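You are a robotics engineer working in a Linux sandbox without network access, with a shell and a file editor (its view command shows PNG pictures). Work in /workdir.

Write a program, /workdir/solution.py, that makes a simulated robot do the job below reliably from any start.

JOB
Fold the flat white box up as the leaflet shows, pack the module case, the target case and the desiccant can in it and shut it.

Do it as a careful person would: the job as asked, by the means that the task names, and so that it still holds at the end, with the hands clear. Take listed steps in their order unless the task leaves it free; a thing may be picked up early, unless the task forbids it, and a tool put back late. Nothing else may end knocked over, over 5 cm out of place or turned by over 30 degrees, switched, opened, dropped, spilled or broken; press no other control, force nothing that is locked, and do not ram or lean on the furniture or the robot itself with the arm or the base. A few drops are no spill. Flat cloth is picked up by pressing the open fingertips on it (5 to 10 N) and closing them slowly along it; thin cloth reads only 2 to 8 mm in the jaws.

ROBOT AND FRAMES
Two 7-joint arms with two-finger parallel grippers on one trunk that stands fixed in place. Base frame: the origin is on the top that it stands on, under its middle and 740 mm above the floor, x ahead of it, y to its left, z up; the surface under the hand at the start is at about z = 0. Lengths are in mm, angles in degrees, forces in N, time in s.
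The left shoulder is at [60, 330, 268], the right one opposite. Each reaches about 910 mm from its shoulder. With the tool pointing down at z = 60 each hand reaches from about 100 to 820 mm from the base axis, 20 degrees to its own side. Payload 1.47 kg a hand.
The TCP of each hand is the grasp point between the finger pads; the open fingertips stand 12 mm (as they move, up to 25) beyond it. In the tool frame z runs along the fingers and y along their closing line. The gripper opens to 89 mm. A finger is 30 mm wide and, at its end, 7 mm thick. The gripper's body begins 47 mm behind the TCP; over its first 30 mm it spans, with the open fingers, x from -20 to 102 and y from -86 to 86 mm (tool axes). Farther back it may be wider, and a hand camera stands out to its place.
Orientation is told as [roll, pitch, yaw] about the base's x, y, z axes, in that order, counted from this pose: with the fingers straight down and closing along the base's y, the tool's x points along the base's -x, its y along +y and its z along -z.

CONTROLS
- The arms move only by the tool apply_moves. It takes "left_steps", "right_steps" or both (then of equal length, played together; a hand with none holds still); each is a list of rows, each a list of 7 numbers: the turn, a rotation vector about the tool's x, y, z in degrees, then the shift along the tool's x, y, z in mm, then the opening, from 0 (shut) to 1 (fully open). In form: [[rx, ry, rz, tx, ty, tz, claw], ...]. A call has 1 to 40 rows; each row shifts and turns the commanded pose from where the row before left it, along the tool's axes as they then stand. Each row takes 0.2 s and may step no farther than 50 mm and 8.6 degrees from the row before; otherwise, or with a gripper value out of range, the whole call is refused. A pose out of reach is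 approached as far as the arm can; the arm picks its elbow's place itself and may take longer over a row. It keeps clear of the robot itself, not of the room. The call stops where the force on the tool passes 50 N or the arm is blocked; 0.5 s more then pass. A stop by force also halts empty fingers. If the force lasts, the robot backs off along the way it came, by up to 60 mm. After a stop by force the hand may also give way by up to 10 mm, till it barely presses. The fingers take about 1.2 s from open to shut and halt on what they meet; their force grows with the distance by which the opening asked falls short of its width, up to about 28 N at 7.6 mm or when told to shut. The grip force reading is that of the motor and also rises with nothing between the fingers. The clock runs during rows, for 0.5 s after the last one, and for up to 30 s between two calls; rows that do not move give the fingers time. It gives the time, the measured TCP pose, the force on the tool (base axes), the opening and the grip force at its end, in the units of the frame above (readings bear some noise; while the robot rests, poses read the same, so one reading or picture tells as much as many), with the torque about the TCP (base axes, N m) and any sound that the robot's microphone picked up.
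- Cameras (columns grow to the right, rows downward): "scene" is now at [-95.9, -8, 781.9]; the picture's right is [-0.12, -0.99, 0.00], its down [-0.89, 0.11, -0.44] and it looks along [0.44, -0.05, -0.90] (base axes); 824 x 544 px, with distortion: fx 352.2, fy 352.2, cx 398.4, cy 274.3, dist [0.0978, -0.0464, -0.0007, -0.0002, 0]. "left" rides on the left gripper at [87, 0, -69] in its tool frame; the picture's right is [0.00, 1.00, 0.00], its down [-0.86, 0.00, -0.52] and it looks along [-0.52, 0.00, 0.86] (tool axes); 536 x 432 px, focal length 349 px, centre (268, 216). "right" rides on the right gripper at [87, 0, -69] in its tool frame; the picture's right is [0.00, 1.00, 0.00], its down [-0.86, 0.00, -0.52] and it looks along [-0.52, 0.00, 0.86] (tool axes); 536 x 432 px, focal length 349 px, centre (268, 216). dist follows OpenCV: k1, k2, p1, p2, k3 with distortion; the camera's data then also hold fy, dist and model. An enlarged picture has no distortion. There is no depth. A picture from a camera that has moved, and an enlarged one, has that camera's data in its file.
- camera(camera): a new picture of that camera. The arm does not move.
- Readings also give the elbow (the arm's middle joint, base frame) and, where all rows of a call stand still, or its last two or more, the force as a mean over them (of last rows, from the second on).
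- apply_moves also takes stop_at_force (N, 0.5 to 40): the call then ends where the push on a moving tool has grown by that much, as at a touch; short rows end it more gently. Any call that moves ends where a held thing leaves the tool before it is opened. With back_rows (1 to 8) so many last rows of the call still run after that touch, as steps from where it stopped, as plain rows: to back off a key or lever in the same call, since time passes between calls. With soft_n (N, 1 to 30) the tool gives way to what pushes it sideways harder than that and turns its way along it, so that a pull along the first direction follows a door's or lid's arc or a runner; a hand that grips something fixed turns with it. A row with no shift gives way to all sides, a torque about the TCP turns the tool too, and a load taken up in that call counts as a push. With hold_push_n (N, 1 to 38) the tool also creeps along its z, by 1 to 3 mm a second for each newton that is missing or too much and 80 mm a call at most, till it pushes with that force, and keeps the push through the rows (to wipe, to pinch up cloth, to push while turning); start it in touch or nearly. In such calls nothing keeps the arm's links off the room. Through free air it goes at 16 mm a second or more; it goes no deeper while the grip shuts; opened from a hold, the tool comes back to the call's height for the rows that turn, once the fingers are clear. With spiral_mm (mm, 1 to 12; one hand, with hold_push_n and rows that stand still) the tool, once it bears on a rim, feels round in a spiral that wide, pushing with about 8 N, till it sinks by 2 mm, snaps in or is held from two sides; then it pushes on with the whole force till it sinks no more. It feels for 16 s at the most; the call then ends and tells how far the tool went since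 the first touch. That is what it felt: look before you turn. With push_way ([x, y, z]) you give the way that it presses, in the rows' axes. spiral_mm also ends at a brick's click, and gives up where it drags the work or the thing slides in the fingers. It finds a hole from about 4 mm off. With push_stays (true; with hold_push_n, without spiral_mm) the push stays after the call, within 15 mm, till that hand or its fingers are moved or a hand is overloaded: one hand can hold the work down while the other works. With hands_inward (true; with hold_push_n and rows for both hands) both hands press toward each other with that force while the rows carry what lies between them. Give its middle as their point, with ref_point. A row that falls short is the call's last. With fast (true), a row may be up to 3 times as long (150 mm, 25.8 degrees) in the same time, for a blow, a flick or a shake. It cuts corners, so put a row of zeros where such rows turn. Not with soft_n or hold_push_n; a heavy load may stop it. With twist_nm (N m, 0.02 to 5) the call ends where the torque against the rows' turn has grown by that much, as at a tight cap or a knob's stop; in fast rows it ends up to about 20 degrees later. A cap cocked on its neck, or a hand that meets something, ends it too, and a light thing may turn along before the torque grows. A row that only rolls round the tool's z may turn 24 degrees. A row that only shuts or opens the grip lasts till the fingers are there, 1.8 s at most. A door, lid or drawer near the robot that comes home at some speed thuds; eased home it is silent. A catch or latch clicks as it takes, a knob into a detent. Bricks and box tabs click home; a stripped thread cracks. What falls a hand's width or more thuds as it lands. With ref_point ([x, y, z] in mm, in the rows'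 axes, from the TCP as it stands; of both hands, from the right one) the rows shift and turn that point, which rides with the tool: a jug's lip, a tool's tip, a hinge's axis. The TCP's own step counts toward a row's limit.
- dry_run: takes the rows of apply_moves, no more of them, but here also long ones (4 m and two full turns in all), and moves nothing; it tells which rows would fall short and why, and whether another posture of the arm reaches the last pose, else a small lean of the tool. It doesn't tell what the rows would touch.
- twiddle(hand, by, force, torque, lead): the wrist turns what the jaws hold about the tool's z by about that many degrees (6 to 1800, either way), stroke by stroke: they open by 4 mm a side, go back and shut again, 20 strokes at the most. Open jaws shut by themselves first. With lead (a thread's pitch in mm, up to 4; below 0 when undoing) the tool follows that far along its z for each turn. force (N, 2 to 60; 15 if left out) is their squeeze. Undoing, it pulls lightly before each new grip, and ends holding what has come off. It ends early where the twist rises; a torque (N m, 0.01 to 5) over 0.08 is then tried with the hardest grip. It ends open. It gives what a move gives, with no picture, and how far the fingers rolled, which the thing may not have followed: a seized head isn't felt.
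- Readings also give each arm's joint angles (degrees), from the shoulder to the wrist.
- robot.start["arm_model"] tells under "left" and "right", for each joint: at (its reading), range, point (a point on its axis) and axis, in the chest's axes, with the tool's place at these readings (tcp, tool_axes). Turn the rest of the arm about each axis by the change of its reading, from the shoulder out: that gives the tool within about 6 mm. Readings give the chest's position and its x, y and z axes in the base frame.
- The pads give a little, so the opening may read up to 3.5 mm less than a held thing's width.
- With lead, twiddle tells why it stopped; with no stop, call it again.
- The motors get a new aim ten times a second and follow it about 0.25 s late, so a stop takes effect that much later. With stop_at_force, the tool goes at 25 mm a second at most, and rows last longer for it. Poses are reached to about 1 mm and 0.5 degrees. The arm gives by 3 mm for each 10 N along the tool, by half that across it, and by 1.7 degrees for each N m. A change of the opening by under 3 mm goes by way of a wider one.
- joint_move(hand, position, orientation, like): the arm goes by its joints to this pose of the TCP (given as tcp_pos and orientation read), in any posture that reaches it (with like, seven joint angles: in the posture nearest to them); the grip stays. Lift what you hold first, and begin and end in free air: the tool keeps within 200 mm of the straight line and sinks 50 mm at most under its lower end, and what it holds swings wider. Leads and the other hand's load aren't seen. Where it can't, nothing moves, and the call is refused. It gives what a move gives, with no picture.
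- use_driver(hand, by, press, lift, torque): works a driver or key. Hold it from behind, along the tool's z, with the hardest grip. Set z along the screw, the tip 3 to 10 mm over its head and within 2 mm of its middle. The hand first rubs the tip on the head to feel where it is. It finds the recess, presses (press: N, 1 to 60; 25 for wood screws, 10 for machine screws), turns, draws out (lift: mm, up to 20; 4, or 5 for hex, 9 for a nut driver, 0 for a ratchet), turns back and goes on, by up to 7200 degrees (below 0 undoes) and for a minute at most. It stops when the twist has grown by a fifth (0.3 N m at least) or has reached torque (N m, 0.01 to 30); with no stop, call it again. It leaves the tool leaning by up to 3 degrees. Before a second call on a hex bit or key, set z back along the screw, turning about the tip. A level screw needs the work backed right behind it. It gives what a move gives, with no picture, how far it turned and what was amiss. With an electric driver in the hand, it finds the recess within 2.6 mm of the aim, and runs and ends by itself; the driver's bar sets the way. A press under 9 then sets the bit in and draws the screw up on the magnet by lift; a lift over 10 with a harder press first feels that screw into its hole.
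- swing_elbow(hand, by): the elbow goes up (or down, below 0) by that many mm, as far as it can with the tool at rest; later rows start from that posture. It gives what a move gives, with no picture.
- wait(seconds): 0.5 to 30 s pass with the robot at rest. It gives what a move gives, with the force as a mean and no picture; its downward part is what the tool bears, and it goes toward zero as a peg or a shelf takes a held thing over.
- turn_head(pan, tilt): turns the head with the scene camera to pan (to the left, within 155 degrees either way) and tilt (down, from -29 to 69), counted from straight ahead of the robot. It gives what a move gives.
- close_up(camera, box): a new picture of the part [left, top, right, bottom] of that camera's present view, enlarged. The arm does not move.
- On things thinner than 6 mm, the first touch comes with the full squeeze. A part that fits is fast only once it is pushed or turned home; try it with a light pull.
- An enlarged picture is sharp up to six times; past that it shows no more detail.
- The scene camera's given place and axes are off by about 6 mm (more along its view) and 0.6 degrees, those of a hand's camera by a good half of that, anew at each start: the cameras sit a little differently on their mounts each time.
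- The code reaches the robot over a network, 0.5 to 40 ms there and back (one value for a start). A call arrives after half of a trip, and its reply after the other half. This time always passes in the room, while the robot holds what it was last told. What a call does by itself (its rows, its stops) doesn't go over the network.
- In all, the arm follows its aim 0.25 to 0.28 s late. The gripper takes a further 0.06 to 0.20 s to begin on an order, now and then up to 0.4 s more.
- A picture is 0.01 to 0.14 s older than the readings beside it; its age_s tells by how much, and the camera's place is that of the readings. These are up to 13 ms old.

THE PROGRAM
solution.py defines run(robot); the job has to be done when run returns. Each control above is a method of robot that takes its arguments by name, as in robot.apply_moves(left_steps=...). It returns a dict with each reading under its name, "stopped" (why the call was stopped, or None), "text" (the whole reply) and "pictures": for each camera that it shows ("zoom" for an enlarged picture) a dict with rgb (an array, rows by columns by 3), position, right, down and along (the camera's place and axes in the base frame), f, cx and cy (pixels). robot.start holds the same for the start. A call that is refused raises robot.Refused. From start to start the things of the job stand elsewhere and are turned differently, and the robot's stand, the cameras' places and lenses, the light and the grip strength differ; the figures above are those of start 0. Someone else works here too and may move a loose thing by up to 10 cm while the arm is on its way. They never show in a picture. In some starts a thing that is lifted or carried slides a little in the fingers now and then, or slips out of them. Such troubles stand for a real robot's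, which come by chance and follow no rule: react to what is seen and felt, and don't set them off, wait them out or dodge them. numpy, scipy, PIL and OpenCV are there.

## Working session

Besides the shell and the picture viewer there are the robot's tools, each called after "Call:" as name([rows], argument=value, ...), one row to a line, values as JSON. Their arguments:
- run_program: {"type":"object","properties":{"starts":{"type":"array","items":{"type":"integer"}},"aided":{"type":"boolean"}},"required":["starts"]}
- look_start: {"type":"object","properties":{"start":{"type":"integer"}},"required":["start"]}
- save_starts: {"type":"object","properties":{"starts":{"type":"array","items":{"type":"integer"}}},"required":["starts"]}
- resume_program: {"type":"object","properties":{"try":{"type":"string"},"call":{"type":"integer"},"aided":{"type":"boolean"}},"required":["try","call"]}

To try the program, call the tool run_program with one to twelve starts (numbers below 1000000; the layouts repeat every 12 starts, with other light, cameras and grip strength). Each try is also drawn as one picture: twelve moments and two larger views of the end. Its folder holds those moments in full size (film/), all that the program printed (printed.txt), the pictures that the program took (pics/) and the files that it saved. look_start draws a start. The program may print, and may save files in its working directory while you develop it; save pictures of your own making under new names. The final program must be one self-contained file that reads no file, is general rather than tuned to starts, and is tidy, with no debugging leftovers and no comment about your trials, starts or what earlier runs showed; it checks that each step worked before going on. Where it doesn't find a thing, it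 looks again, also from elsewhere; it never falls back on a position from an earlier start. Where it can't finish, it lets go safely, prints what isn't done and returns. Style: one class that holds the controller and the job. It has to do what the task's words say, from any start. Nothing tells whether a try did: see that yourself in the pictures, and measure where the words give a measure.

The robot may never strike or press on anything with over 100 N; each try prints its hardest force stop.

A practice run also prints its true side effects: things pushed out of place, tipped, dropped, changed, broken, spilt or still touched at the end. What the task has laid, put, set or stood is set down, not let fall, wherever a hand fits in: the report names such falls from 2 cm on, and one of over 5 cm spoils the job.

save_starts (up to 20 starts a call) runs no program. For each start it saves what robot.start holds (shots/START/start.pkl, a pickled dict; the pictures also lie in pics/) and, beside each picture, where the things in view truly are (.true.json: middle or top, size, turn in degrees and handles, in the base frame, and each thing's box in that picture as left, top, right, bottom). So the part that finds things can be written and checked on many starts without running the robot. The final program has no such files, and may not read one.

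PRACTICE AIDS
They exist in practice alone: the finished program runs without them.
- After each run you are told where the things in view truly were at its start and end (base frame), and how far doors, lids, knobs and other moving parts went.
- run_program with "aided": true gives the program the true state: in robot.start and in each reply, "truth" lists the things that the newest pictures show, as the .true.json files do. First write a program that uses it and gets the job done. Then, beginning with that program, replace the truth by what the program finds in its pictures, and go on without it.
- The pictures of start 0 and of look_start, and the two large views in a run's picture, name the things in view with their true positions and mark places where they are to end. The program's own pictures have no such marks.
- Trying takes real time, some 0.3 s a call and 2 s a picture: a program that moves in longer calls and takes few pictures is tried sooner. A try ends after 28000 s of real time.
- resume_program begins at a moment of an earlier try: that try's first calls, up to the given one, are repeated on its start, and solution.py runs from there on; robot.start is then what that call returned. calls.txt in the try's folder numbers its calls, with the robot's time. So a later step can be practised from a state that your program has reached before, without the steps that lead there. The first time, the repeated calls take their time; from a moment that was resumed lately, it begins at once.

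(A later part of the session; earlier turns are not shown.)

```bash
cd /workdir && cat p4_rest.py
```

```text
    # ---------------------------------------------------------------- the front wall

    def crease_roll(self):
        """Bends the inner wall up over the front wall's top crease, as a handle to raise the front wall by."""
        hand, spot = "right", self.edge_spot(vec(self.off_middle(), -END - WALL), vec(0, -1), 180)
        for _ in range(TRIES):
            self.hold_blank("left", 26)
            self.lift_panel(hand, spot, ROLL_LIFT)
            self.travel(hand, spot(50, 4), 0)
            self.move(hand, *[spot(*point) for point in ROLL_PUSH], step=3)
            self.note("low", hand)
            if self.resistance(hand, spot) > 2:
                self.flat_front = False
                self.dwell(4)
                return self.move(hand, spot(25, 20), spot(30, 60), step=10)
        raise Failure("the inner wall did not bend")

    def off_middle(self):
        """How far from its middle the front wall is worked on, for the right wrist to keep clear of its base."""
        return np.clip(255 - self.box[0], 0, 25)

    def lift_front(self):
        """Takes the inner wall between the fingers and draws the front wall up by it."""
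        hand = "right"

        def held(angle, slip=0.0, width=0.0):
            lean = angle / 4.5
            b, z = vec(-END, CARD / 2) + WALL * unit(180 - angle) + (16 + slip - angle / 50) * unit(90 - lean)
            return self.at(0, b, z, tool(180, 0, lean), width)

        self.hold_blank("left", 26)
        self.travel(hand, self.at(0, -121, 56, tool(180), 50), 0)
        self.move(hand, held(0, width=50), step=10)
        self.grip(hand, 5)
        self.pinch(hand, CARD + 1, "the inner wall", 4)
        self.move(hand, *map(held, (20, 40, 60, 72)), step=4, angle=2)
        for slip in range(0, 10, 2):
            self.move(hand, held(76, slip), step=1)
            self.note("raise", hand, "left")
            if self.force(hand)[2] < 0:
                break
        if self.state[hand + "_width"] < 1:
            raise Failure("the inner wall slipped from the fingers")
        self.dwell(2)
        self.move(hand, held(60, slip - 1), held(48, slip - 1), step=6)
        self.note("eased", hand, "left")
        self.grip(hand, 50)
        self.move(hand, self.at(0, -100, 76, tool(180), 50), step=10)
        self.note("raised")

    def raise_front(self):
        """Pushes the front wall upright, so that it springs back no farther than halfway."""
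        hand, spot = "right", self.edge_spot(vec(0, -END), vec(0, -1), 180)
        self.hold_blank("left", 26)
        self.travel(hand, spot(WALL + 12, 70), 0)
        if not self.push_over(hand, spot, 96, 5):
            raise Failure("the front wall would not come up")
        self.park(hand, 0)
        self.check_in_place()

    def astride(self, far, near):
        """The waypoint that puts the fingertips' outer edges at these two (a, z) over the back ears."""
        span, (a, z) = vec(*far) - near, (vec(*far) + near) / 2
        return self.at(a, EAR + 5, z, tool(270, -heading(span)), min(OPEN, np.linalg.norm(span) - 2 * PLATE))

    def hold_sides(self):
        """Presses both back ears down, one after the other, which draws the sides upright."""
        hand = "left"
        self.travel(hand, self.astride((55, 56), (-46, 62)))
        self.move(hand, self.astride((55, 40), (-46, 46)), step=5)
        self.move(hand, self.astride((47, 30.2), (-53.7, 41)), step=2)
        self.note("first", hand)
        self.move(hand, self.astride((47, 30.2), (-53.7, 39)), self.astride((47, 30.2), (-46, 30.5)), step=0.8)
        self.note("second", hand)
        self.move(hand, *[self.aim[hand]] * 3, hold_push_n=5, push_stays=True)
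        self.note("held", hand)
        if self.where(hand)[2] < 22:
            raise Failure("the fingers missed the back ears")

    def outer_pad(self, b, z, lean, width):
        """The waypoint with the tip of the front-side finger's pad at (b, z), the wrist leaning to the front."""
        return self.at(self.off_middle(), b, z, tool(180, 0, -lean), width, (0, width / 2))

    def roll_in(self):
        """Rolls the inner wall over the front ears and ends with both walls between the fingers."""
        hand, outer = "right", self.outer_pad
        self.travel(hand, outer(-150, 50, 8, 33))
        self.unpin("left")
        self.hold_sides()
        self.move(hand, outer(-128, 47, 20, 33), step=8, angle=4)
        self.move(hand, outer(-117, 45, 25, 33), outer(-97, 30, 25, 33), outer(-85, 31, 25, 33),
                  outer(-84, 29, 12, 31), outer(-83, 26, 0, 28), step=3, angle=2.5)
        self.note("rolling", hand)
        self.move(hand, outer(-83, 20, 0, 23), outer(-83, 15, 0, 19), outer(-83, 7, 0, 22), step=1.5)
        self.pinch(hand, 20, "the rolled wall", 12)

    def lock_front(self):
        """Rolls the inner wall in and draws it on till its tabs drop into their slots."""
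        hand = "right"
        self.raise_front()
        self.roll_in()
        self.grip("left", 50)
        self.unpin("left")
        self.pin("left", self.off_middle(), 25, tool(180, 0, 20), 30)
        for _ in range(9):
            self.move(hand, self.shifted(hand, self.axes @ vec(0, -3, 0.7)), step=1)
            if self.state[hand + "_width"] < 11:
                break
        self.note(f"pull {_}", hand)
        self.move(hand, self.pose(hand) + (0.0,), step=4)
        self.grip(hand, 30)
        self.dwell(1.5)
        self.move(hand, self.shifted(hand, 50 * UP))
        self.unpin("left")
        self.park("left")
        if not self.shows_mat(self.locate(), (-50, -END - 9, RIM), (50, -END - 9, RIM)):
            raise Failure("the front wall did not lock")
        self.tray = True

    # ---------------------------------------------------------------- the lid

    def hold_front(self, x, y, z=26.0):
        """Takes the tray by its front wall, down to this height, slides it square to (x, y) and keeps hold of it."""
        hand = "right"
        self.travel(hand, self.at(0, -EAR, 55, tool(180), 30), 80)
        self.check_in_place()
        if self.feel(hand, self.at(0, -EAR, z, tool(180), 30), force=5, step=5):
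            raise Failure("the fingers did not go over the front wall")
        self.pinch(hand, 3 * CARD, "the front wall")
        self.box = vec(x, y, 0)
        self.move(hand, self.at(0, -EAR, z + 0.5, tool(180)), step=8, angle=3)
        self.note("slid", hand)

    def let_go(self):
        self.grip("right", 30)
        self.move("right", self.shifted("right", 45 * UP))

    def slide_tray(self, x, y):
        """Sees to it that the tray stands square at (x, y), and gives a view of it there."""
        for _ in range(4):
            if np.linalg.norm(self.box[:2] - (x, y)) > 12 or abs(heading(self.axes[:, 0])) > 4:
                self.hold_front(x, y)
                self.let_go()
            view = self.locate()
            if np.linalg.norm(self.box[:2] - (x, y)) <= 12 and abs(heading(self.axes[:, 0])) <= 4:
                return view
        raise Failure("the tray could not be slid into place")

    def crease_back(self):
        """Tips the tray up over its back crease while the lid lies on the table."""
        hand = "right"

        def tipped(angle):
            place = vec(0, END, CARD / 2) + turn("x", -angle) @ vec(0, -EAR - END, 6)
            return self.at(*place, tool(180, 0, angle + min(3, angle / 3)))

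        self.hold_front(*self.work[:2] + LID_SHIFT, 8)
        self.move(hand, *map(tipped, (3, 6, 10, 14, 18, 22, 26, 32, 40, 46, 52, 58)), step=7, angle=3)
        self.note("tipped", hand)
        self.dwell(4)
        self.move(hand, *map(tipped, range(54, -1, -6)), step=12, angle=4)
        self.note("back", hand)
        if self.state[hand + "_width"] < 2 * CARD:
            raise Failure("the tray slipped from the fingers")
        self.let_go()

    def fetch_lid(self, overbend=False):
        """Hooks the rear finger behind the leaning lid and draws it upright."""
        hand = "left"

        def pad(angle, out, rise):
            b, z = LID_TOP * unit(angle) + (END + out, rise)
            return self.at(45, b, z, tool(180), 50, (0, -25))

        if not self.holder:
            self.slide_tray(*self.work[:2] + LID_SHIFT)
            self.pin("right", 0, -12, tool(180, 0, -12), 28)
        self.press("right", 28)
        self.travel(hand, pad(22, 8, -15), 190)
        self.move(hand, *[pad(angle, 2, -15) for angle in range(25, 90, 8)], step=14)
        if overbend:
            self.move(hand, pad(98, 2, -15), step=10)
            self.dwell(4)
            self.move(hand, pad(89, 2, -15), step=10)
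        self.note("fetched", hand)

    def behind_lid(self, a, z, width=50.0):
        return self.at(a, LID_PLANE + 1.5, z, tool(180), width, (0, -width / 2))

    def bend_wing(self, side):
        """Pinches a flat wing and turns it in."""
        hand = "left"

        def held(angle, width=0.0):
            spin = turn("z", -side * angle)
            return self.at(*(vec(side * WING, LID_PLANE, 160) + spin @ vec(23 * side, 0, 0)), spin @ tool(180), width)

        self.fetch_lid(overbend=side > 0)
        beside = [self.behind_lid(side * a, z) for a, z in ((68, 207), (82, 185), (92, 160), (105.5, 160))]
        self.move(hand, *beside, step=12)
        self.move(hand, held(0, 6), step=4)
        self.pinch(hand, CARD, "the wing")
        self.move(hand, *map(held, np.linspace(14, 100, 7)), angle=6)
        self.note("twist", hand)
        self.flat_wings.remove(side)
        self.dwell(4)
        self.move(hand, held(85), held(65), angle=6)
        self.grip(hand, 25)
        self.move(hand, self.shifted(hand, 50 * UP))

    def fold_wing(self, side):
        """Doubles a wing right over onto the lid, so that it springs back to a little more than square."""
        hand = "left"

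        def astride(rear, front, z):
            span = vec(*front) - (rear, 0)
            width = np.linalg.norm(span)
            axes = tool(180 + side * (90 - heading(span)))
            return self.at(side * (WING + rear), LID_PLANE + 1.5, z, axes, width, (-side * HALF_FINGER, -width / 2))

        if side in self.flat_wings:
            self.bend_wing(side)
        self.fetch_lid()
        self.move(hand, astride(-22, (20, 38), 207), step=12)
        self.move(hand, astride(-12, (28, 35), 190), astride(-10, (30, 32), 160), step=6)
        for rear, front in (-10, (23, 16)), (-12, (5, 16)), (-17, (-7, 20)), (-21, (-18, 17)):
            self.move(hand, astride(rear, front, 160), step=2, angle=4)
            self.note("round", hand)
        pushed = self.force(hand)
        self.move(hand, astride(-24, (-24, 10), 160), step=1.5)
        self.note("round", hand)
        if max(side * force @ self.axes[:, 0] for force in (pushed, self.force(hand))) < 1.5:
            raise Failure("the wing slipped past the finger")
        self.pinch(hand, 2 * CARD + 1, "the doubled wing")
        self.dwell(4)
        self.move(hand, astride(-16, (-14, 50), 160), step=3)
        self.move(hand, astride(-26, (-26, 50), 207), astride(-26, (-26, 50), 235), step=10)
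        self.park(hand, 250)
        self.unpin("right")

    def bend_flap(self):
        hand = "left"

        def held(wall, lid, lean, width=0.0):
            b, z = vec(END, CARD / 2) + WALL * unit(wall) + LID * unit(wall + lid) + 6 * unit(90 + lean)
            return self.at(30, b, z, tool(180, 0, -lean), width, (0, min(0, (CARD - width) / 2)))

        self.fetch_lid()
        self.raise_elbow(hand)
        self.move(hand, self.behind_lid(30, 207), self.behind_lid(30, 199), step=12)
        self.move(hand, held(83, 7, 0, 6), step=4)
        self.pinch(hand, CARD, "the flap")
        self.move(hand, held(69, 7, 10), held(55, 7, 21), held(41, 7, 32), held(28, 5, 44), step=10)
        self.note("flap", hand)
        self.dwell(4)
        if self.state[hand + "_width"] < 1:
            raise Failure("the flap slipped from the fingers")
        self.move(hand, held(40, 3, 17), step=10)
        self.grip(hand, 40)
        self.move(hand, self.shifted(hand, -45 * self.aim[hand][1][:, 2]))
        self.park(hand, 200)
        self.unpin("right")
```

```bash
cd /workdir && cat p5_pack.py p6_shut.py p7_run.py; cat dev.py
```

```text
    # ---------------------------------------------------------------- the things

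    def floor(self, name):
        """The height of what the thing stands on, which is the mat or the tray's floor."""
        return CARD * (self.tray and np.abs(((self.things[name] - self.box) @ self.axes)[:2]).max() < SIDE)

    def find(self, name):
        """Looks for the thing where it last was, and then all over the table."""
        base = self.shoulder("right")[:2]
        out = self.things[name][:2] - base + (30, 0)
        above = base + np.clip(np.linalg.norm(out), 290, 420) * unit(heading(out))
        lean = np.interp(np.linalg.norm(out), (420, 560), (0, -22))
        for spot in [(*above, 320, 180 + heading(out) / 2, lean)] + SURVEY[1:] + SURVEY[:1]:
            view = self.look_from(*spot)
            pose = self.spot(view, name)
            if pose is not None:
                self.things[name] = pose
                return
            if name == CAN and self.stand_up(self.spot_lying(view)):
                return
            self.give_way()
        raise Failure(f"the {name} was not found")

    def skirt(self, goal, height=120.0, **options):
        """Travels among the things; beside the leaflet the right hand keeps to lines through its arm's base."""
        base = self.shoulder("right")[:2]
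        for place, axes, _ in (self.aim["right"], goal):
            if place[0] > base[0] + 290 and place[2] < 280:
                via = vec(*base + 290 * unit(heading(place[:2] - base)), height)
                self.travel("right", (via, axes, goal[2]), max(height, self.aim["right"][0][2]), **options)
        self.travel("right", goal, height, **options)

    def grasp(self, name, lean, lift=0.0, spin=0.0):
        """The waypoint with the open fingers round the thing, or so far above it; lean is toward the camera."""
        (x, y, yaw), width, floor = self.things[name], THINGS[name]["size"][1], self.floor(name)
        axes = turn("z", yaw + spin) @ tool(0, -lean)
        tips = vec(x, y, floor + 5.5 + 13.5 * abs(unit(lean)[1]) + lift)
        return tips - tip_length(width) * axes[:, 2], axes, width + (11 if floor else 22)

    def approach(self, name, ways):
        """Of these (spin, lean), takes the one that leaves the hand the most room to take the thing; gives the lean."""
        room, choices = self.room(but=name), []
        if self.tray:
            room = np.minimum(room, np.abs(distance_to(covered(placed(rectangle(2 * SIDE, 2 * EAR), self.box)))) - 5)
        for spin, lean in ways:
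            place, axes, width = waypoint = self.grasp(name, lean, spin=spin)
            fingers = placed(rim(2 * HALF_FINGER, width + 2 * BAR), self.things[name] + (0, 0, spin))
            housing = place + np.array([(-55, 0, -100), (0, -70, -50), (0, 70, -50)]) @ axes.T
            gap = min(self.margin("right", waypoint)[0], room[cells(fingers)].min() + 20,
                      min(self.leaflet[cells(housing[:, :2])]) + 15, 2 * self.off_wall(waypoint), 25)
            choices.append((gap - (0.1 * lean if lean >= 0 else 5 - 0.2 * lean) - 0.3 * axes[1, 0], spin, lean))
        self.note(f"approach {name} {self.things[name]} {np.array(max(choices))}")
        _, spin, lean = max(choices)
        self.things[name] = self.things[name] + (0, 0, spin)
        return lean

    def take(self, name, lean):
        """Lowers the open fingers round the thing as far as they go, and shuts them."""
        hand = "right"
        self.move(hand, self.grasp(name, lean, 45), step=12)
        if self.feel(hand, self.grasp(name, lean), force=4, step=4):
            self.move(hand, self.shifted(hand, 3 * UP))
        self.pinch(hand, THINGS[name]["size"][1] - 1.5, "the " + name, 3.5)
        self.load = name, lean

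    def nudge_out(self, name):
        """Pushes a thing that lies too near the wall to be taken away from it, aslant, by its farthest corner."""
        hand, pose = "right", self.things[name]
        x, y = max(map(tuple, placed(rectangle(*THINGS[name]["size"][:2]), pose)))
        side = np.sign(y - pose[1])
        axes = tool(-37 * side, -25)
        corner = vec(min(x - 2, self.wall - 15), y + 8 * side, 12) - tip_length(0) * axes[:, 2]
        self.skirt((corner + (0, 20 * side, 25), axes, 0.0))
        path = [(corner + (-out, along * side, 0), axes, 0.0) for out, along in ((0, 20), (0, 0), (60, -60))]
        self.move_both({hand: path}, 5, stop_at_force=6)
        self.note("nudged", hand)
        self.move(hand, self.shifted(hand, vec(0, 5 * side, 40)))

    def pick(self, name):
        """Takes the thing, after a last look from close above it, and gives the hand's lean."""
        spins = range(0, 360, 15 if name == CAN else 180)
        for looks in range(8):
            lean = self.approach(name, product(spins, (0, 10, -10, -20, -30)))
            last = self.things[name]
            if self.off_wall(self.grasp(name, lean)) < 0:
                self.nudge_out(name)
            else:
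                self.skirt(self.grasp(name, lean, 60))
                pose = self.spot(self.snapshot("right"), name, self.floor(name))
                pose = last if pose is None and looks else pose
                if pose is not None and np.linalg.norm(pose[:2] - last[:2]) < 20:
                    turned = 0 if name == CAN else (pose[2] - last[2] + 90) % 180 - 90
                    self.things[name] = vec(*pose[:2], last[2] + turned)
                    self.take(name, lean)
                    return lean
            self.find(name)
        raise Failure(f"the {name} could not be taken")

    def stand_up(self, pose):
        """If the can lies on its side at this pose, takes it aslant and tilts it back onto its foot."""
        if pose is not None:
            self.things[CAN] = pose
            lean = self.approach(CAN, [(180, 28), (0, -34)])
            self.skirt(self.grasp(CAN, lean, 60))
            self.take(CAN, lean)
            self.put_aside(CAN, -6 - lean)
        return pose is not None

    def bring(self, name, lean, pose, lift):
        """Carries the thing to this pose, so high above what it is to stand on."""
        self.things[name] = pose
        goal = self.grasp(name, lean, lift)[:2] + (0.0,)
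        self.skirt(goal, goal[0][2], laden=True)

    def off_centre(self, name, lift):
        """How far (x, y) a case that is held over the tray sits off the fingers' middle, by where its end shows."""
        length, width, _ = THINGS[name]["size"]
        way, steps = -unit(self.things[name][2]), np.arange(-22, 80)
        points = raised(self.things[name][:2] + steps[:, None] * way, CARD + lift)
        red, _, blue = self.sample(self.snapshot("right"), "rgb", points).T + 1
        pale = np.log(red * red / blue)
        ends = steps[:-4][pale[4:] - pale[:-4] > 0.8]
        self.note(f"ends {ends}")
        return way * np.clip(ends[-1] - length / 2, -length / 2, length / 2) if len(ends) and length > width else 0

    def set_down(self, name, lean):
        """Lowers the thing till it stands at its place, and lets go."""
        hand = "right"
        self.move(hand, self.grasp(name, lean, 20)[:2] + (0.0,), step=8, laden=True)
        self.feel(hand, self.grasp(name, lean, -5)[:2] + (0.0,))
        self.note("set", hand)
        self.load = None
        self.grip(hand, THINGS[name]["size"][1] + 9)
        self.move(hand, self.shifted(hand, 55 * UP))

    def free_place(self, points, wish, room, allowed=True):
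        """The place nearest to the wish at which a thing with this outline has room."""
        places = TABLE[::2, ::2][np.broadcast_to(allowed, TABLE.shape[:2])[::2, ::2]]
        places = places[np.linalg.norm(places - wish, axis=1) < 400]
        lack = np.maximum(0, -room[cells(places[:, None] + points)].min(1))
        return places[np.argmin(np.linalg.norm(places - wish, axis=1) + 20 * lack)]

    def put_aside(self, name, lean):
        """Sets the thing that is held down at a free place that is out of the way and easy to reach."""
        pose, base = self.things[name], self.shoulder("right")[:2]
        wrist = -WRIST * self.grasp(name, lean)[1][:2, 2]
        handy = (np.linalg.norm(TABLE + wrist - base, axis=2) > 275) & (TABLE[..., 0] > 200) & (self.leaflet > 90)
        points = placed(rim(*THINGS[name]["size"][:2]), (0, 0, pose[2]))
        room = np.minimum(self.room(but=name) - 22, self.work_room() - 20)
        place = self.free_place(points, base + 300 * unit(heading(pose[:2] - base)), room, handy)
        self.note(f"aside {place}")
        self.bring(name, lean, vec(*place, pose[2] + heading(place - base) - heading(pose[:2] - base)), OVER_THINGS)
        self.set_down(name, lean)

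    def work_room(self):
        """For each cell of the table, how far it is from the room that the folding takes."""
        return distance_to(covered(placed(rectangle(290, 510) + (0, 65), self.work)))

    def clear_space(self):
        """Chooses the work place, with room for the fingers round the blank, and takes the things out of it."""
        points = np.vstack([along_edges(*both(FRONT_EDGE + SIDE_EDGE + LID_EDGE))[0][::2],
                            [(150, 0), (132, -110), (132, 110)], np.linspace((-15, -180), (42, -180), 20)])
        self.work = vec(*self.free_place(points, WORK, distance_to(self.taken) - 5), 0)
        self.note(f"work {self.work}")
        for name in THINGS:
            if self.work_room()[self.footprint(name)].min() < 5:
                self.put_aside(name, self.pick(name))

    def packed(self, view, name):
        """Whether the view shows the thing lying on the tray's floor, clear of the ways of the wings and the flap."""
        pose = self.spot(view, name, CARD)
        if pose is None:
            return False
        self.things[name] = pose
        corners = (placed(rectangle(*THINGS[name]["size"][:2]), pose) - self.box[:2]) @ self.axes[:2, :2]
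        self.note(f"{name} at {corners.mean(0)} {pose[2]:.0f}")
        return np.all(np.abs(corners - (0, 6)) < (78, 71))

    def put_in(self, name):
        self.placed.discard(name)
        lean = self.pick(name)
        if lean < 0:
            self.put_aside(name, lean)
            lean = self.pick(name)
        square, home = self.box[2] + 90, placed(THINGS[name]["home"], self.box)
        if np.linalg.norm(self.things[name][:2] - self.box[:2]) > 190:
            self.bring(name, lean, vec(*placed((36, -180), self.box), square), OVER_THINGS)
        self.bring(name, lean, vec(*home, square), OVER_RIM)
        self.check_in_place()
        self.bring(name, lean, vec(*home - self.off_centre(name, OVER_RIM), square), OVER_RIM)
        self.set_down(name, lean)
        self.placed.add(name)

    def pack(self):
        for _ in range(len(THINGS) + 3):
            view = self.slide_tray(*PACKING)
            missing = [name for name in THINGS if not (self.packed(view, name) and name in self.placed)]
            if not missing:
                return
            self.put_in(missing[0])
        raise Failure(f"the {missing[0]} does not lie in the tray")

    # ---------------------------------------------------------------- shutting

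    def shut(self):
        back, front = "left", "right"

        def behind(angle):
            b, z = (WALL + LID) * unit(angle) + (END + BAR + 2, -20)
            return self.at(45, b, z, tool(180))

        def on_lid(gap, along, lean=0.0, width=0.0, a=0.0):
            b, z = vec(END, WALL + CARD / 2) + along * unit(180 - gap) + CARD / 2 * unit(90 - gap)
            return self.at(a, b, z, tool(180, 0, lean), width, (0, width / 2 + PLATE * (gap > lean)))

        def astride(lean, b=84.5):
            return self.at(0, b, 31, tool(180, 0, lean), OPEN, (0, -OPEN / 2))

        def guide(b, z=49.5, lean=10.0):
            return self.at(15, b, z, tool(90, 0, -lean), 0, (-HALF_FINGER, 0))

        self.pack()
        self.hold_front(*PACKING)
        self.park(back)
        self.travel(back, behind(28), 190)
        self.move(back, *map(behind, range(32, 90, 8)), step=12)
        self.note("upright", back)
        self.move(back, on_lid(80, 130, 5, a=45), on_lid(70, 130, 12, a=45), on_lid(62, 130, 16, a=45), step=8)
        self.note("broken", back)
        self.grip(front, 20)
        self.move(front, self.at(0, -EAR, 48, tool(180), 20), self.at(0, -120, 55, tool(180, 0, -10)), step=10)
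        self.travel(front, guide(-95, 20, 20), 70)
        self.move(front, guide(-83.5, 20, 20), step=4)
        self.note("stop", front)
        for gap in (52, 45, 38):
            self.move(back, on_lid(gap, 130, 16, a=gap - 20), step=8)
            self.note("over", back)
        self.move(back, on_lid(28, 90, 18, 50), on_lid(20, 66, 22, OPEN), astride(19, 95), step=8)
        self.move(back, astride(18.5), step=3)
        self.note("backed", back)
        self.move(front, guide(-100, 30, 20), guide(-105), step=8)
        for b in (-75, -64):
            self.move(front, guide(b), step=3)
            self.note("guide", front, back)
        for lean in (15, 13, 11):
            self.move(back, astride(lean), angle=1)
            self.note("tuck", front, back)
        if self.force(back)[2] > 18:
            raise Failure("the lid does not go down")
        for b in (-68, -72, -85):
            self.move(front, guide(b), step=3)
            self.note("off", front, back)
        self.move(front, guide(-85, 76), guide(-40, 76), step=12)
        self.move(front, guide(-40, 56), step=4)
        self.note("second", front, back)
        self.move(back, self.shifted(back, 40 * UP + 15 * self.axes[:, 1]), step=8)
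        self.move(front, guide(-40, 47), step=1.5)
        self.note("down", front)
        self.dwell(6)
        self.move(front, guide(-40, 70), step=6)
        self.park(back)
        self.check_shut()

    def check_shut(self):
        """Makes sure that the mat shows close before and behind the box, and close over the front of its lid."""
        above = self.locate()
        aslant = self.look_from(*self.above_box(55, -40), 150)
        self.park("right")
        ends_clear = [self.shows_mat(above, (-50, b, RIM), (50, b, RIM)) for b in (-END - 7, END + 13)]
        lid_down = self.shows_mat(aslant, (-WING, -68, RIM + 10), (-WING, -45, RIM + 10))
        self.note(f"shut {ends_clear} {lid_down}")
        if not (all(ends_clear) and lid_down):
            raise Failure("the lid does not stay down with its flap inside")

    # ---------------------------------------------------------------- the job

    def withdraw(self):
        """Sets down what is being carried, lets go of everything and brings both hands clear."""
        hands, self.holder = sorted(HANDS, key=lambda h: h != self.holder), None
        self.settle(*HANDS)
        if self.load and self.state["right_width"] > 15:
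            with suppress(Failure):
                self.put_aside(*self.load)
        elif self.load:
            self.things[self.load[0]][:2] = self.aim["right"][0][:2]
        self.load = None
        for hand in hands:
            with suppress(Failure):
                if 1 < self.state[hand + "_width"] < 70:
                    self.grip(hand, max(self.state[hand + "_width"] + 16, 55 * (self.aim[hand][0][2] > 150)))
                self.move(hand, self.shifted(hand, 45 * UP), step=12)
        for hand in 2 * sorted(HANDS, key=lambda h: -self.aim[h][0][0]):
            with suppress(Failure):
                x, _, z = self.aim[hand][0]
                self.park(hand, 300 if x > 400 else z)

    def attempt(self, step, *args):
        """Does a step; if it goes wrong, lets go, finds the box again and begins the step anew."""
        for tried in range(TRIES):
            try:
                if tried and self.work is not None:
                    self.locate()
                return step(*args)
            except (Failure, self.robot.Refused) as trouble:
                self.note(f"TROUBLE {str(trouble)[:90]}", *HANDS)
                self.withdraw()
                if tried == TRIES - 1:
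                    raise Failure(str(trouble)) from trouble

    def run(self):
        stages = {
            "finding the box and the things to pack": [(self.survey,), (self.clear_space,)],
            "folding the sides up": [(self.fold_sides,)],
            "folding the ears in": [(self.fold_ears, 1), (self.fold_ears, -1)],
            "raising the front wall": [(self.crease_roll,), (self.lift_front,)],
            "locking the front wall": [(self.lock_front,)],
            "raising the lid": [(self.crease_back,)],
            "folding the wings and the flap": [(self.fold_wing, 1), (self.fold_wing, -1), (self.bend_flap,)],
            "packing": [(self.pack,)],
            "shutting the box": [(self.shut,)],
        }
        for done, steps in enumerate(stages.values()):
            try:
                for step in steps:
                    self.attempt(*step)
            except Failure as trouble:
                print(f"Stopped because {trouble}. Not done: {', '.join(list(stages)[done:])}.")
                return
        print("The box is folded, packed and shut.")

import builtins,pickle,zlib,base64,traceback
np.set_printoptions(precision=1,suppress=True,linewidth=170)
_log=open('log.txt','w')
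def log(*a,**k): builtins.print(*a,**k,file=_log,flush=True)
AB={'left side':'LS','right side':'RS','left front ear':'LF','right front ear':'RF','left back ear':'LB','right back ear':'RB','front wall':'FW','wall top':'WT','inner wall':'IW','back wall':'BW','lid':'LID','left lid wing':'LW','right lid wing':'RW','lid flap':'FL'}
ARM={'left': {'at': [32.08, -10.85, 6.61, 109.83, 1.21, 80.94, -141.62], 'range': [[-175.0, 175.0], [-116.0, 118.0], [-175.0, 175.0], [-3.0, 181.0], [-175.0, 175.0], [-95.0, 178.0], [-175.0, 175.0]], 'point': [[60.0, 330.0, 0.0], [60.0, 330.0, 0.0], [13.3, 359.3, 287.8], [53.4, 327.0, 297.6], [327.1, 108.1, 320.3], [327.1, 108.1, 320.3], [386.7, 60.9, 223.3]], 'axis': [[0.0, 0.0, -1.0], [0.5312, 0.8473, 0.0], [0.1595, -0.1, -0.9821], [0.6234, 0.7816, 0.0217], [-0.7742, 0.6131, 0.1572], [0.6209, 0.7839, 0.0008], [-0.0007, -0.0005, 1.0]], 'slides': [False, False, False, False, False, False, False], 'tcp': [386.9, 61.0, 73.5], 'tool_axes': [[-1.0, 0.0, -0.0007], [0.0, 1.0, 0.0005], [0.0007, 0.0005, -1.0]]}, 'right': {'at': [-64.3, -13.72, 41.06, 111.21, 9.11, 79.35, 154.26], 'range': [[-175.0, 175.0], [-116.0, 118.0], [-175.0, 175.0], [-3.0, 181.0], [-175.0, 175.0], [-95.0, 178.0], [-175.0, 175.0]], 'point': [[60.0, -330.0, 0.0], [60.0, -330.0, 0.0], [29.9, -267.4, 284.7], [77.6, -287.1, 294.1], [398.8, -428.5, 306.0], [398.8, -428.5, 306.0], [467.3, -461.5, 209.0]], 'axis': [[0.0, 0.0, 1.0], [0.9011, 0.4337, 0.0], [-0.1028, 0.2137, 0.9715], [0.4027, 0.902, -0.1557], [0.8851, -0.4271, -0.1848], [0.4346, 0.9006, -0.0001], [-0.0001, -0.0001, -1.0]], 'slides': [False, False, False, False, False, False, False], 'tcp': [467.3, -461.5, 59.2], 'tool_axes': [[-1.0, 0.0003, 0.0001], [0.0003, 1.0, -0.0001], [-0.0001, -0.0001, -1.0]]}}
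DEV={'left':0,'right':0}
class Dev(BoxPacker):
    show=list(AB.values())
    def __init__(s,robot,n=0):
        s.n=n; s.truth=robot.start.get('truth') or []
        robot.start.setdefault('arm_model',ARM); robot.start.setdefault('chest position',[0,0,268])
        super().__init__(robot)
        for h in HANDS:
            if s.state[h+'_finger_force']>10: s.aim[h]=s.aim[h][:2]+(0.0,)
    def call(s,name,**k):
        old=s.state
        try: r=super().call(name,**k)
        except s.robot.Refused as e: log('REFUSED',name,e); raise
        pass; s.n+=1; s.truth=r.get('truth') or s.truth
        x=[l for l in r['text'].split('\n') if l.strip() and not l.startswith(('left_','right_','time_s','chest','head pan','left joints allow','right joints allow','stops so far'))]
        if 'left_elbow' in r and name!='camera':
            if r['left_elbow'][1]>418: log(f'  <{s.n}> ELBOW',r['left_elbow'])
            for h in HANDS:
                d=np.linalg.norm(s.body(h,s.pose(h)+(0,))[0]-r[h+'_elbow'])
                if abs(d-DEV[h])>70 or name=='swing_elbow' and h==k['hand']: DEV[h]=d; log(f'  <{s.n}> swing {h} {d:.0f}',s.pose(h)[0],r[h+'_joint angles'],*((f"by {k['by']:.0f} from J3 {old[h+'_joint angles'][2]} {r['time_s']-old['time_s']:.1f}s",s.pose(h)[0]-s.aim[h][0]) if name=='swing_elbow' else ()))
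        if x and name not in('camera','close_up') and 'as was asked' not in x[0]: log(f'  <{s.n}>',' | '.join(x).replace('(the readings are from after the stop); the commanded pose is now the measured one','')[:200])
        return r
    def move_both(s,paths,*a,**k):
        r=super().move_both(paths,*a,**k)
        if r and 'short' in r: log(f'  <{s.n}> SHORT',[(h,s.pose(h)[0]-paths[h][-1][0],s.state[h+'_joint angles']) for h in paths])
        return r
    def parts(s):
        T={t['name'][15:]:t for t in s.truth if t['name'].startswith('flat')}
        if 'back wall' not in T and 'lid' in T and s.box is not None:
            p=s.axes.T@(vec(*T['lid']['pivot'])-vec(*s.box[:2],0)); T['back wall']={'now':heading((p[1]-END,p[2]-1.6))}
        return T
    def note(s,tag,*hands):
        T=s.parts()
        log(f"[{s.n} {s.state['time_s']:.0f}s] {tag}",*[f"{h[0]} at{s.where(h)} F{s.axes.T@s.force(h)} w{s.state[h+'_width']}" for h in hands if s.box is not None],*(['|',' '.join(f"{a}={T[k]['now']:.0f}" for k,a in AB.items() if k in T and abs(T[k]['now'])>1.5 and a in s.show),*[a+'?' for k,a in AB.items() if k not in T and a in s.show],*(([int(x) for x in T['']['centre']],T['']['yaw'],T['']['tilt']) if '' in T else ())] if T else []))
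    def snap(s,tag='',b=30,size=230):
        if not hasattr(s,'scene'): s.scene=s.robot.start['pictures'].get('scene') or s.call('camera',camera='scene')['pictures']['scene']
        c=s.scene; d=vec(*s.box[:2],0)+s.axes@vec(0,b,30)-c['position']; z=d@c['along']
        x,y=c['cx']+c['f']*(d@c['right'])/z,c['cy']+c['f']*(d@c['down'])/z; r=c['f']*size/z
        s.call('close_up',camera='scene',box=[int(max(0,x-r)),int(max(0,y-r*.66)),int(min(824,x+r)),int(min(544,y+r*.66))]); s.note('snap '+tag)
    def attempt(s,step,*a,**k):
        s.save(); s.note(f"STEP {getattr(step,'__name__','')} {a}"); return super().attempt(step,*a,**k)
    def save(s):
        d={k:v for k,v in s.__dict__.items() if k not in('robot','state','truth','scene','leaflet')}
        d['t']=s.state['time_s']
        if s.leaflet is not None: d['leaflet']=s.leaflet<0
        open(f'state_{s.n}.z','wb').write(zlib.compress(pickle.dumps(d)))
    def restore(s,texts):
        D=[pickle.loads(zlib.decompress(base64.b64decode(t))) for t in texts]
        s.__dict__.update(min(D,key=lambda d:abs(d.get('t',s.state['time_s'])-s.state['time_s'])*10+sum(np.linalg.norm(d['aim'][h][0]-d['bias'][h]-s.state[h+'_tcp_pos']) for h in HANDS)))
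        if s.leaflet is not None: s.leaflet=distance_to(s.leaflet)
def run(robot):
    c=Dev(robot)
    if STATES and robot.start['time_s']>1: c.restore(STATES)
    try: stage(c)
    except Failure as e: log('FAIL',e)
    except Exception: log(traceback.format_exc())
    c.save(); log('END',c.n)
```

```bash
cd /workdir && ls runs/068_start61 | head -20; ls runs/068_start61/film; cat runs/068_start61/printed.txt | tail -5
```

```text
calls.txt
film
film.png
log.txt
pics
printed.txt
solution.py
state_0.z
state_205.z
state_233.z
state_267.z
state_283.z
state_294.z
state_361.z
state_374.z
state_426.z
state_476.z
state_51.z
state_510.z
state_633.z
00_0s.png
01_34s.png
02_81s.png
03_124s.png
04_182s.png
05_252s.png
06_399s.png
07_554s.png
08_682s.png
09_797s.png
10_982s.png
11_1133s.png
The box is folded, packed and shut.
```

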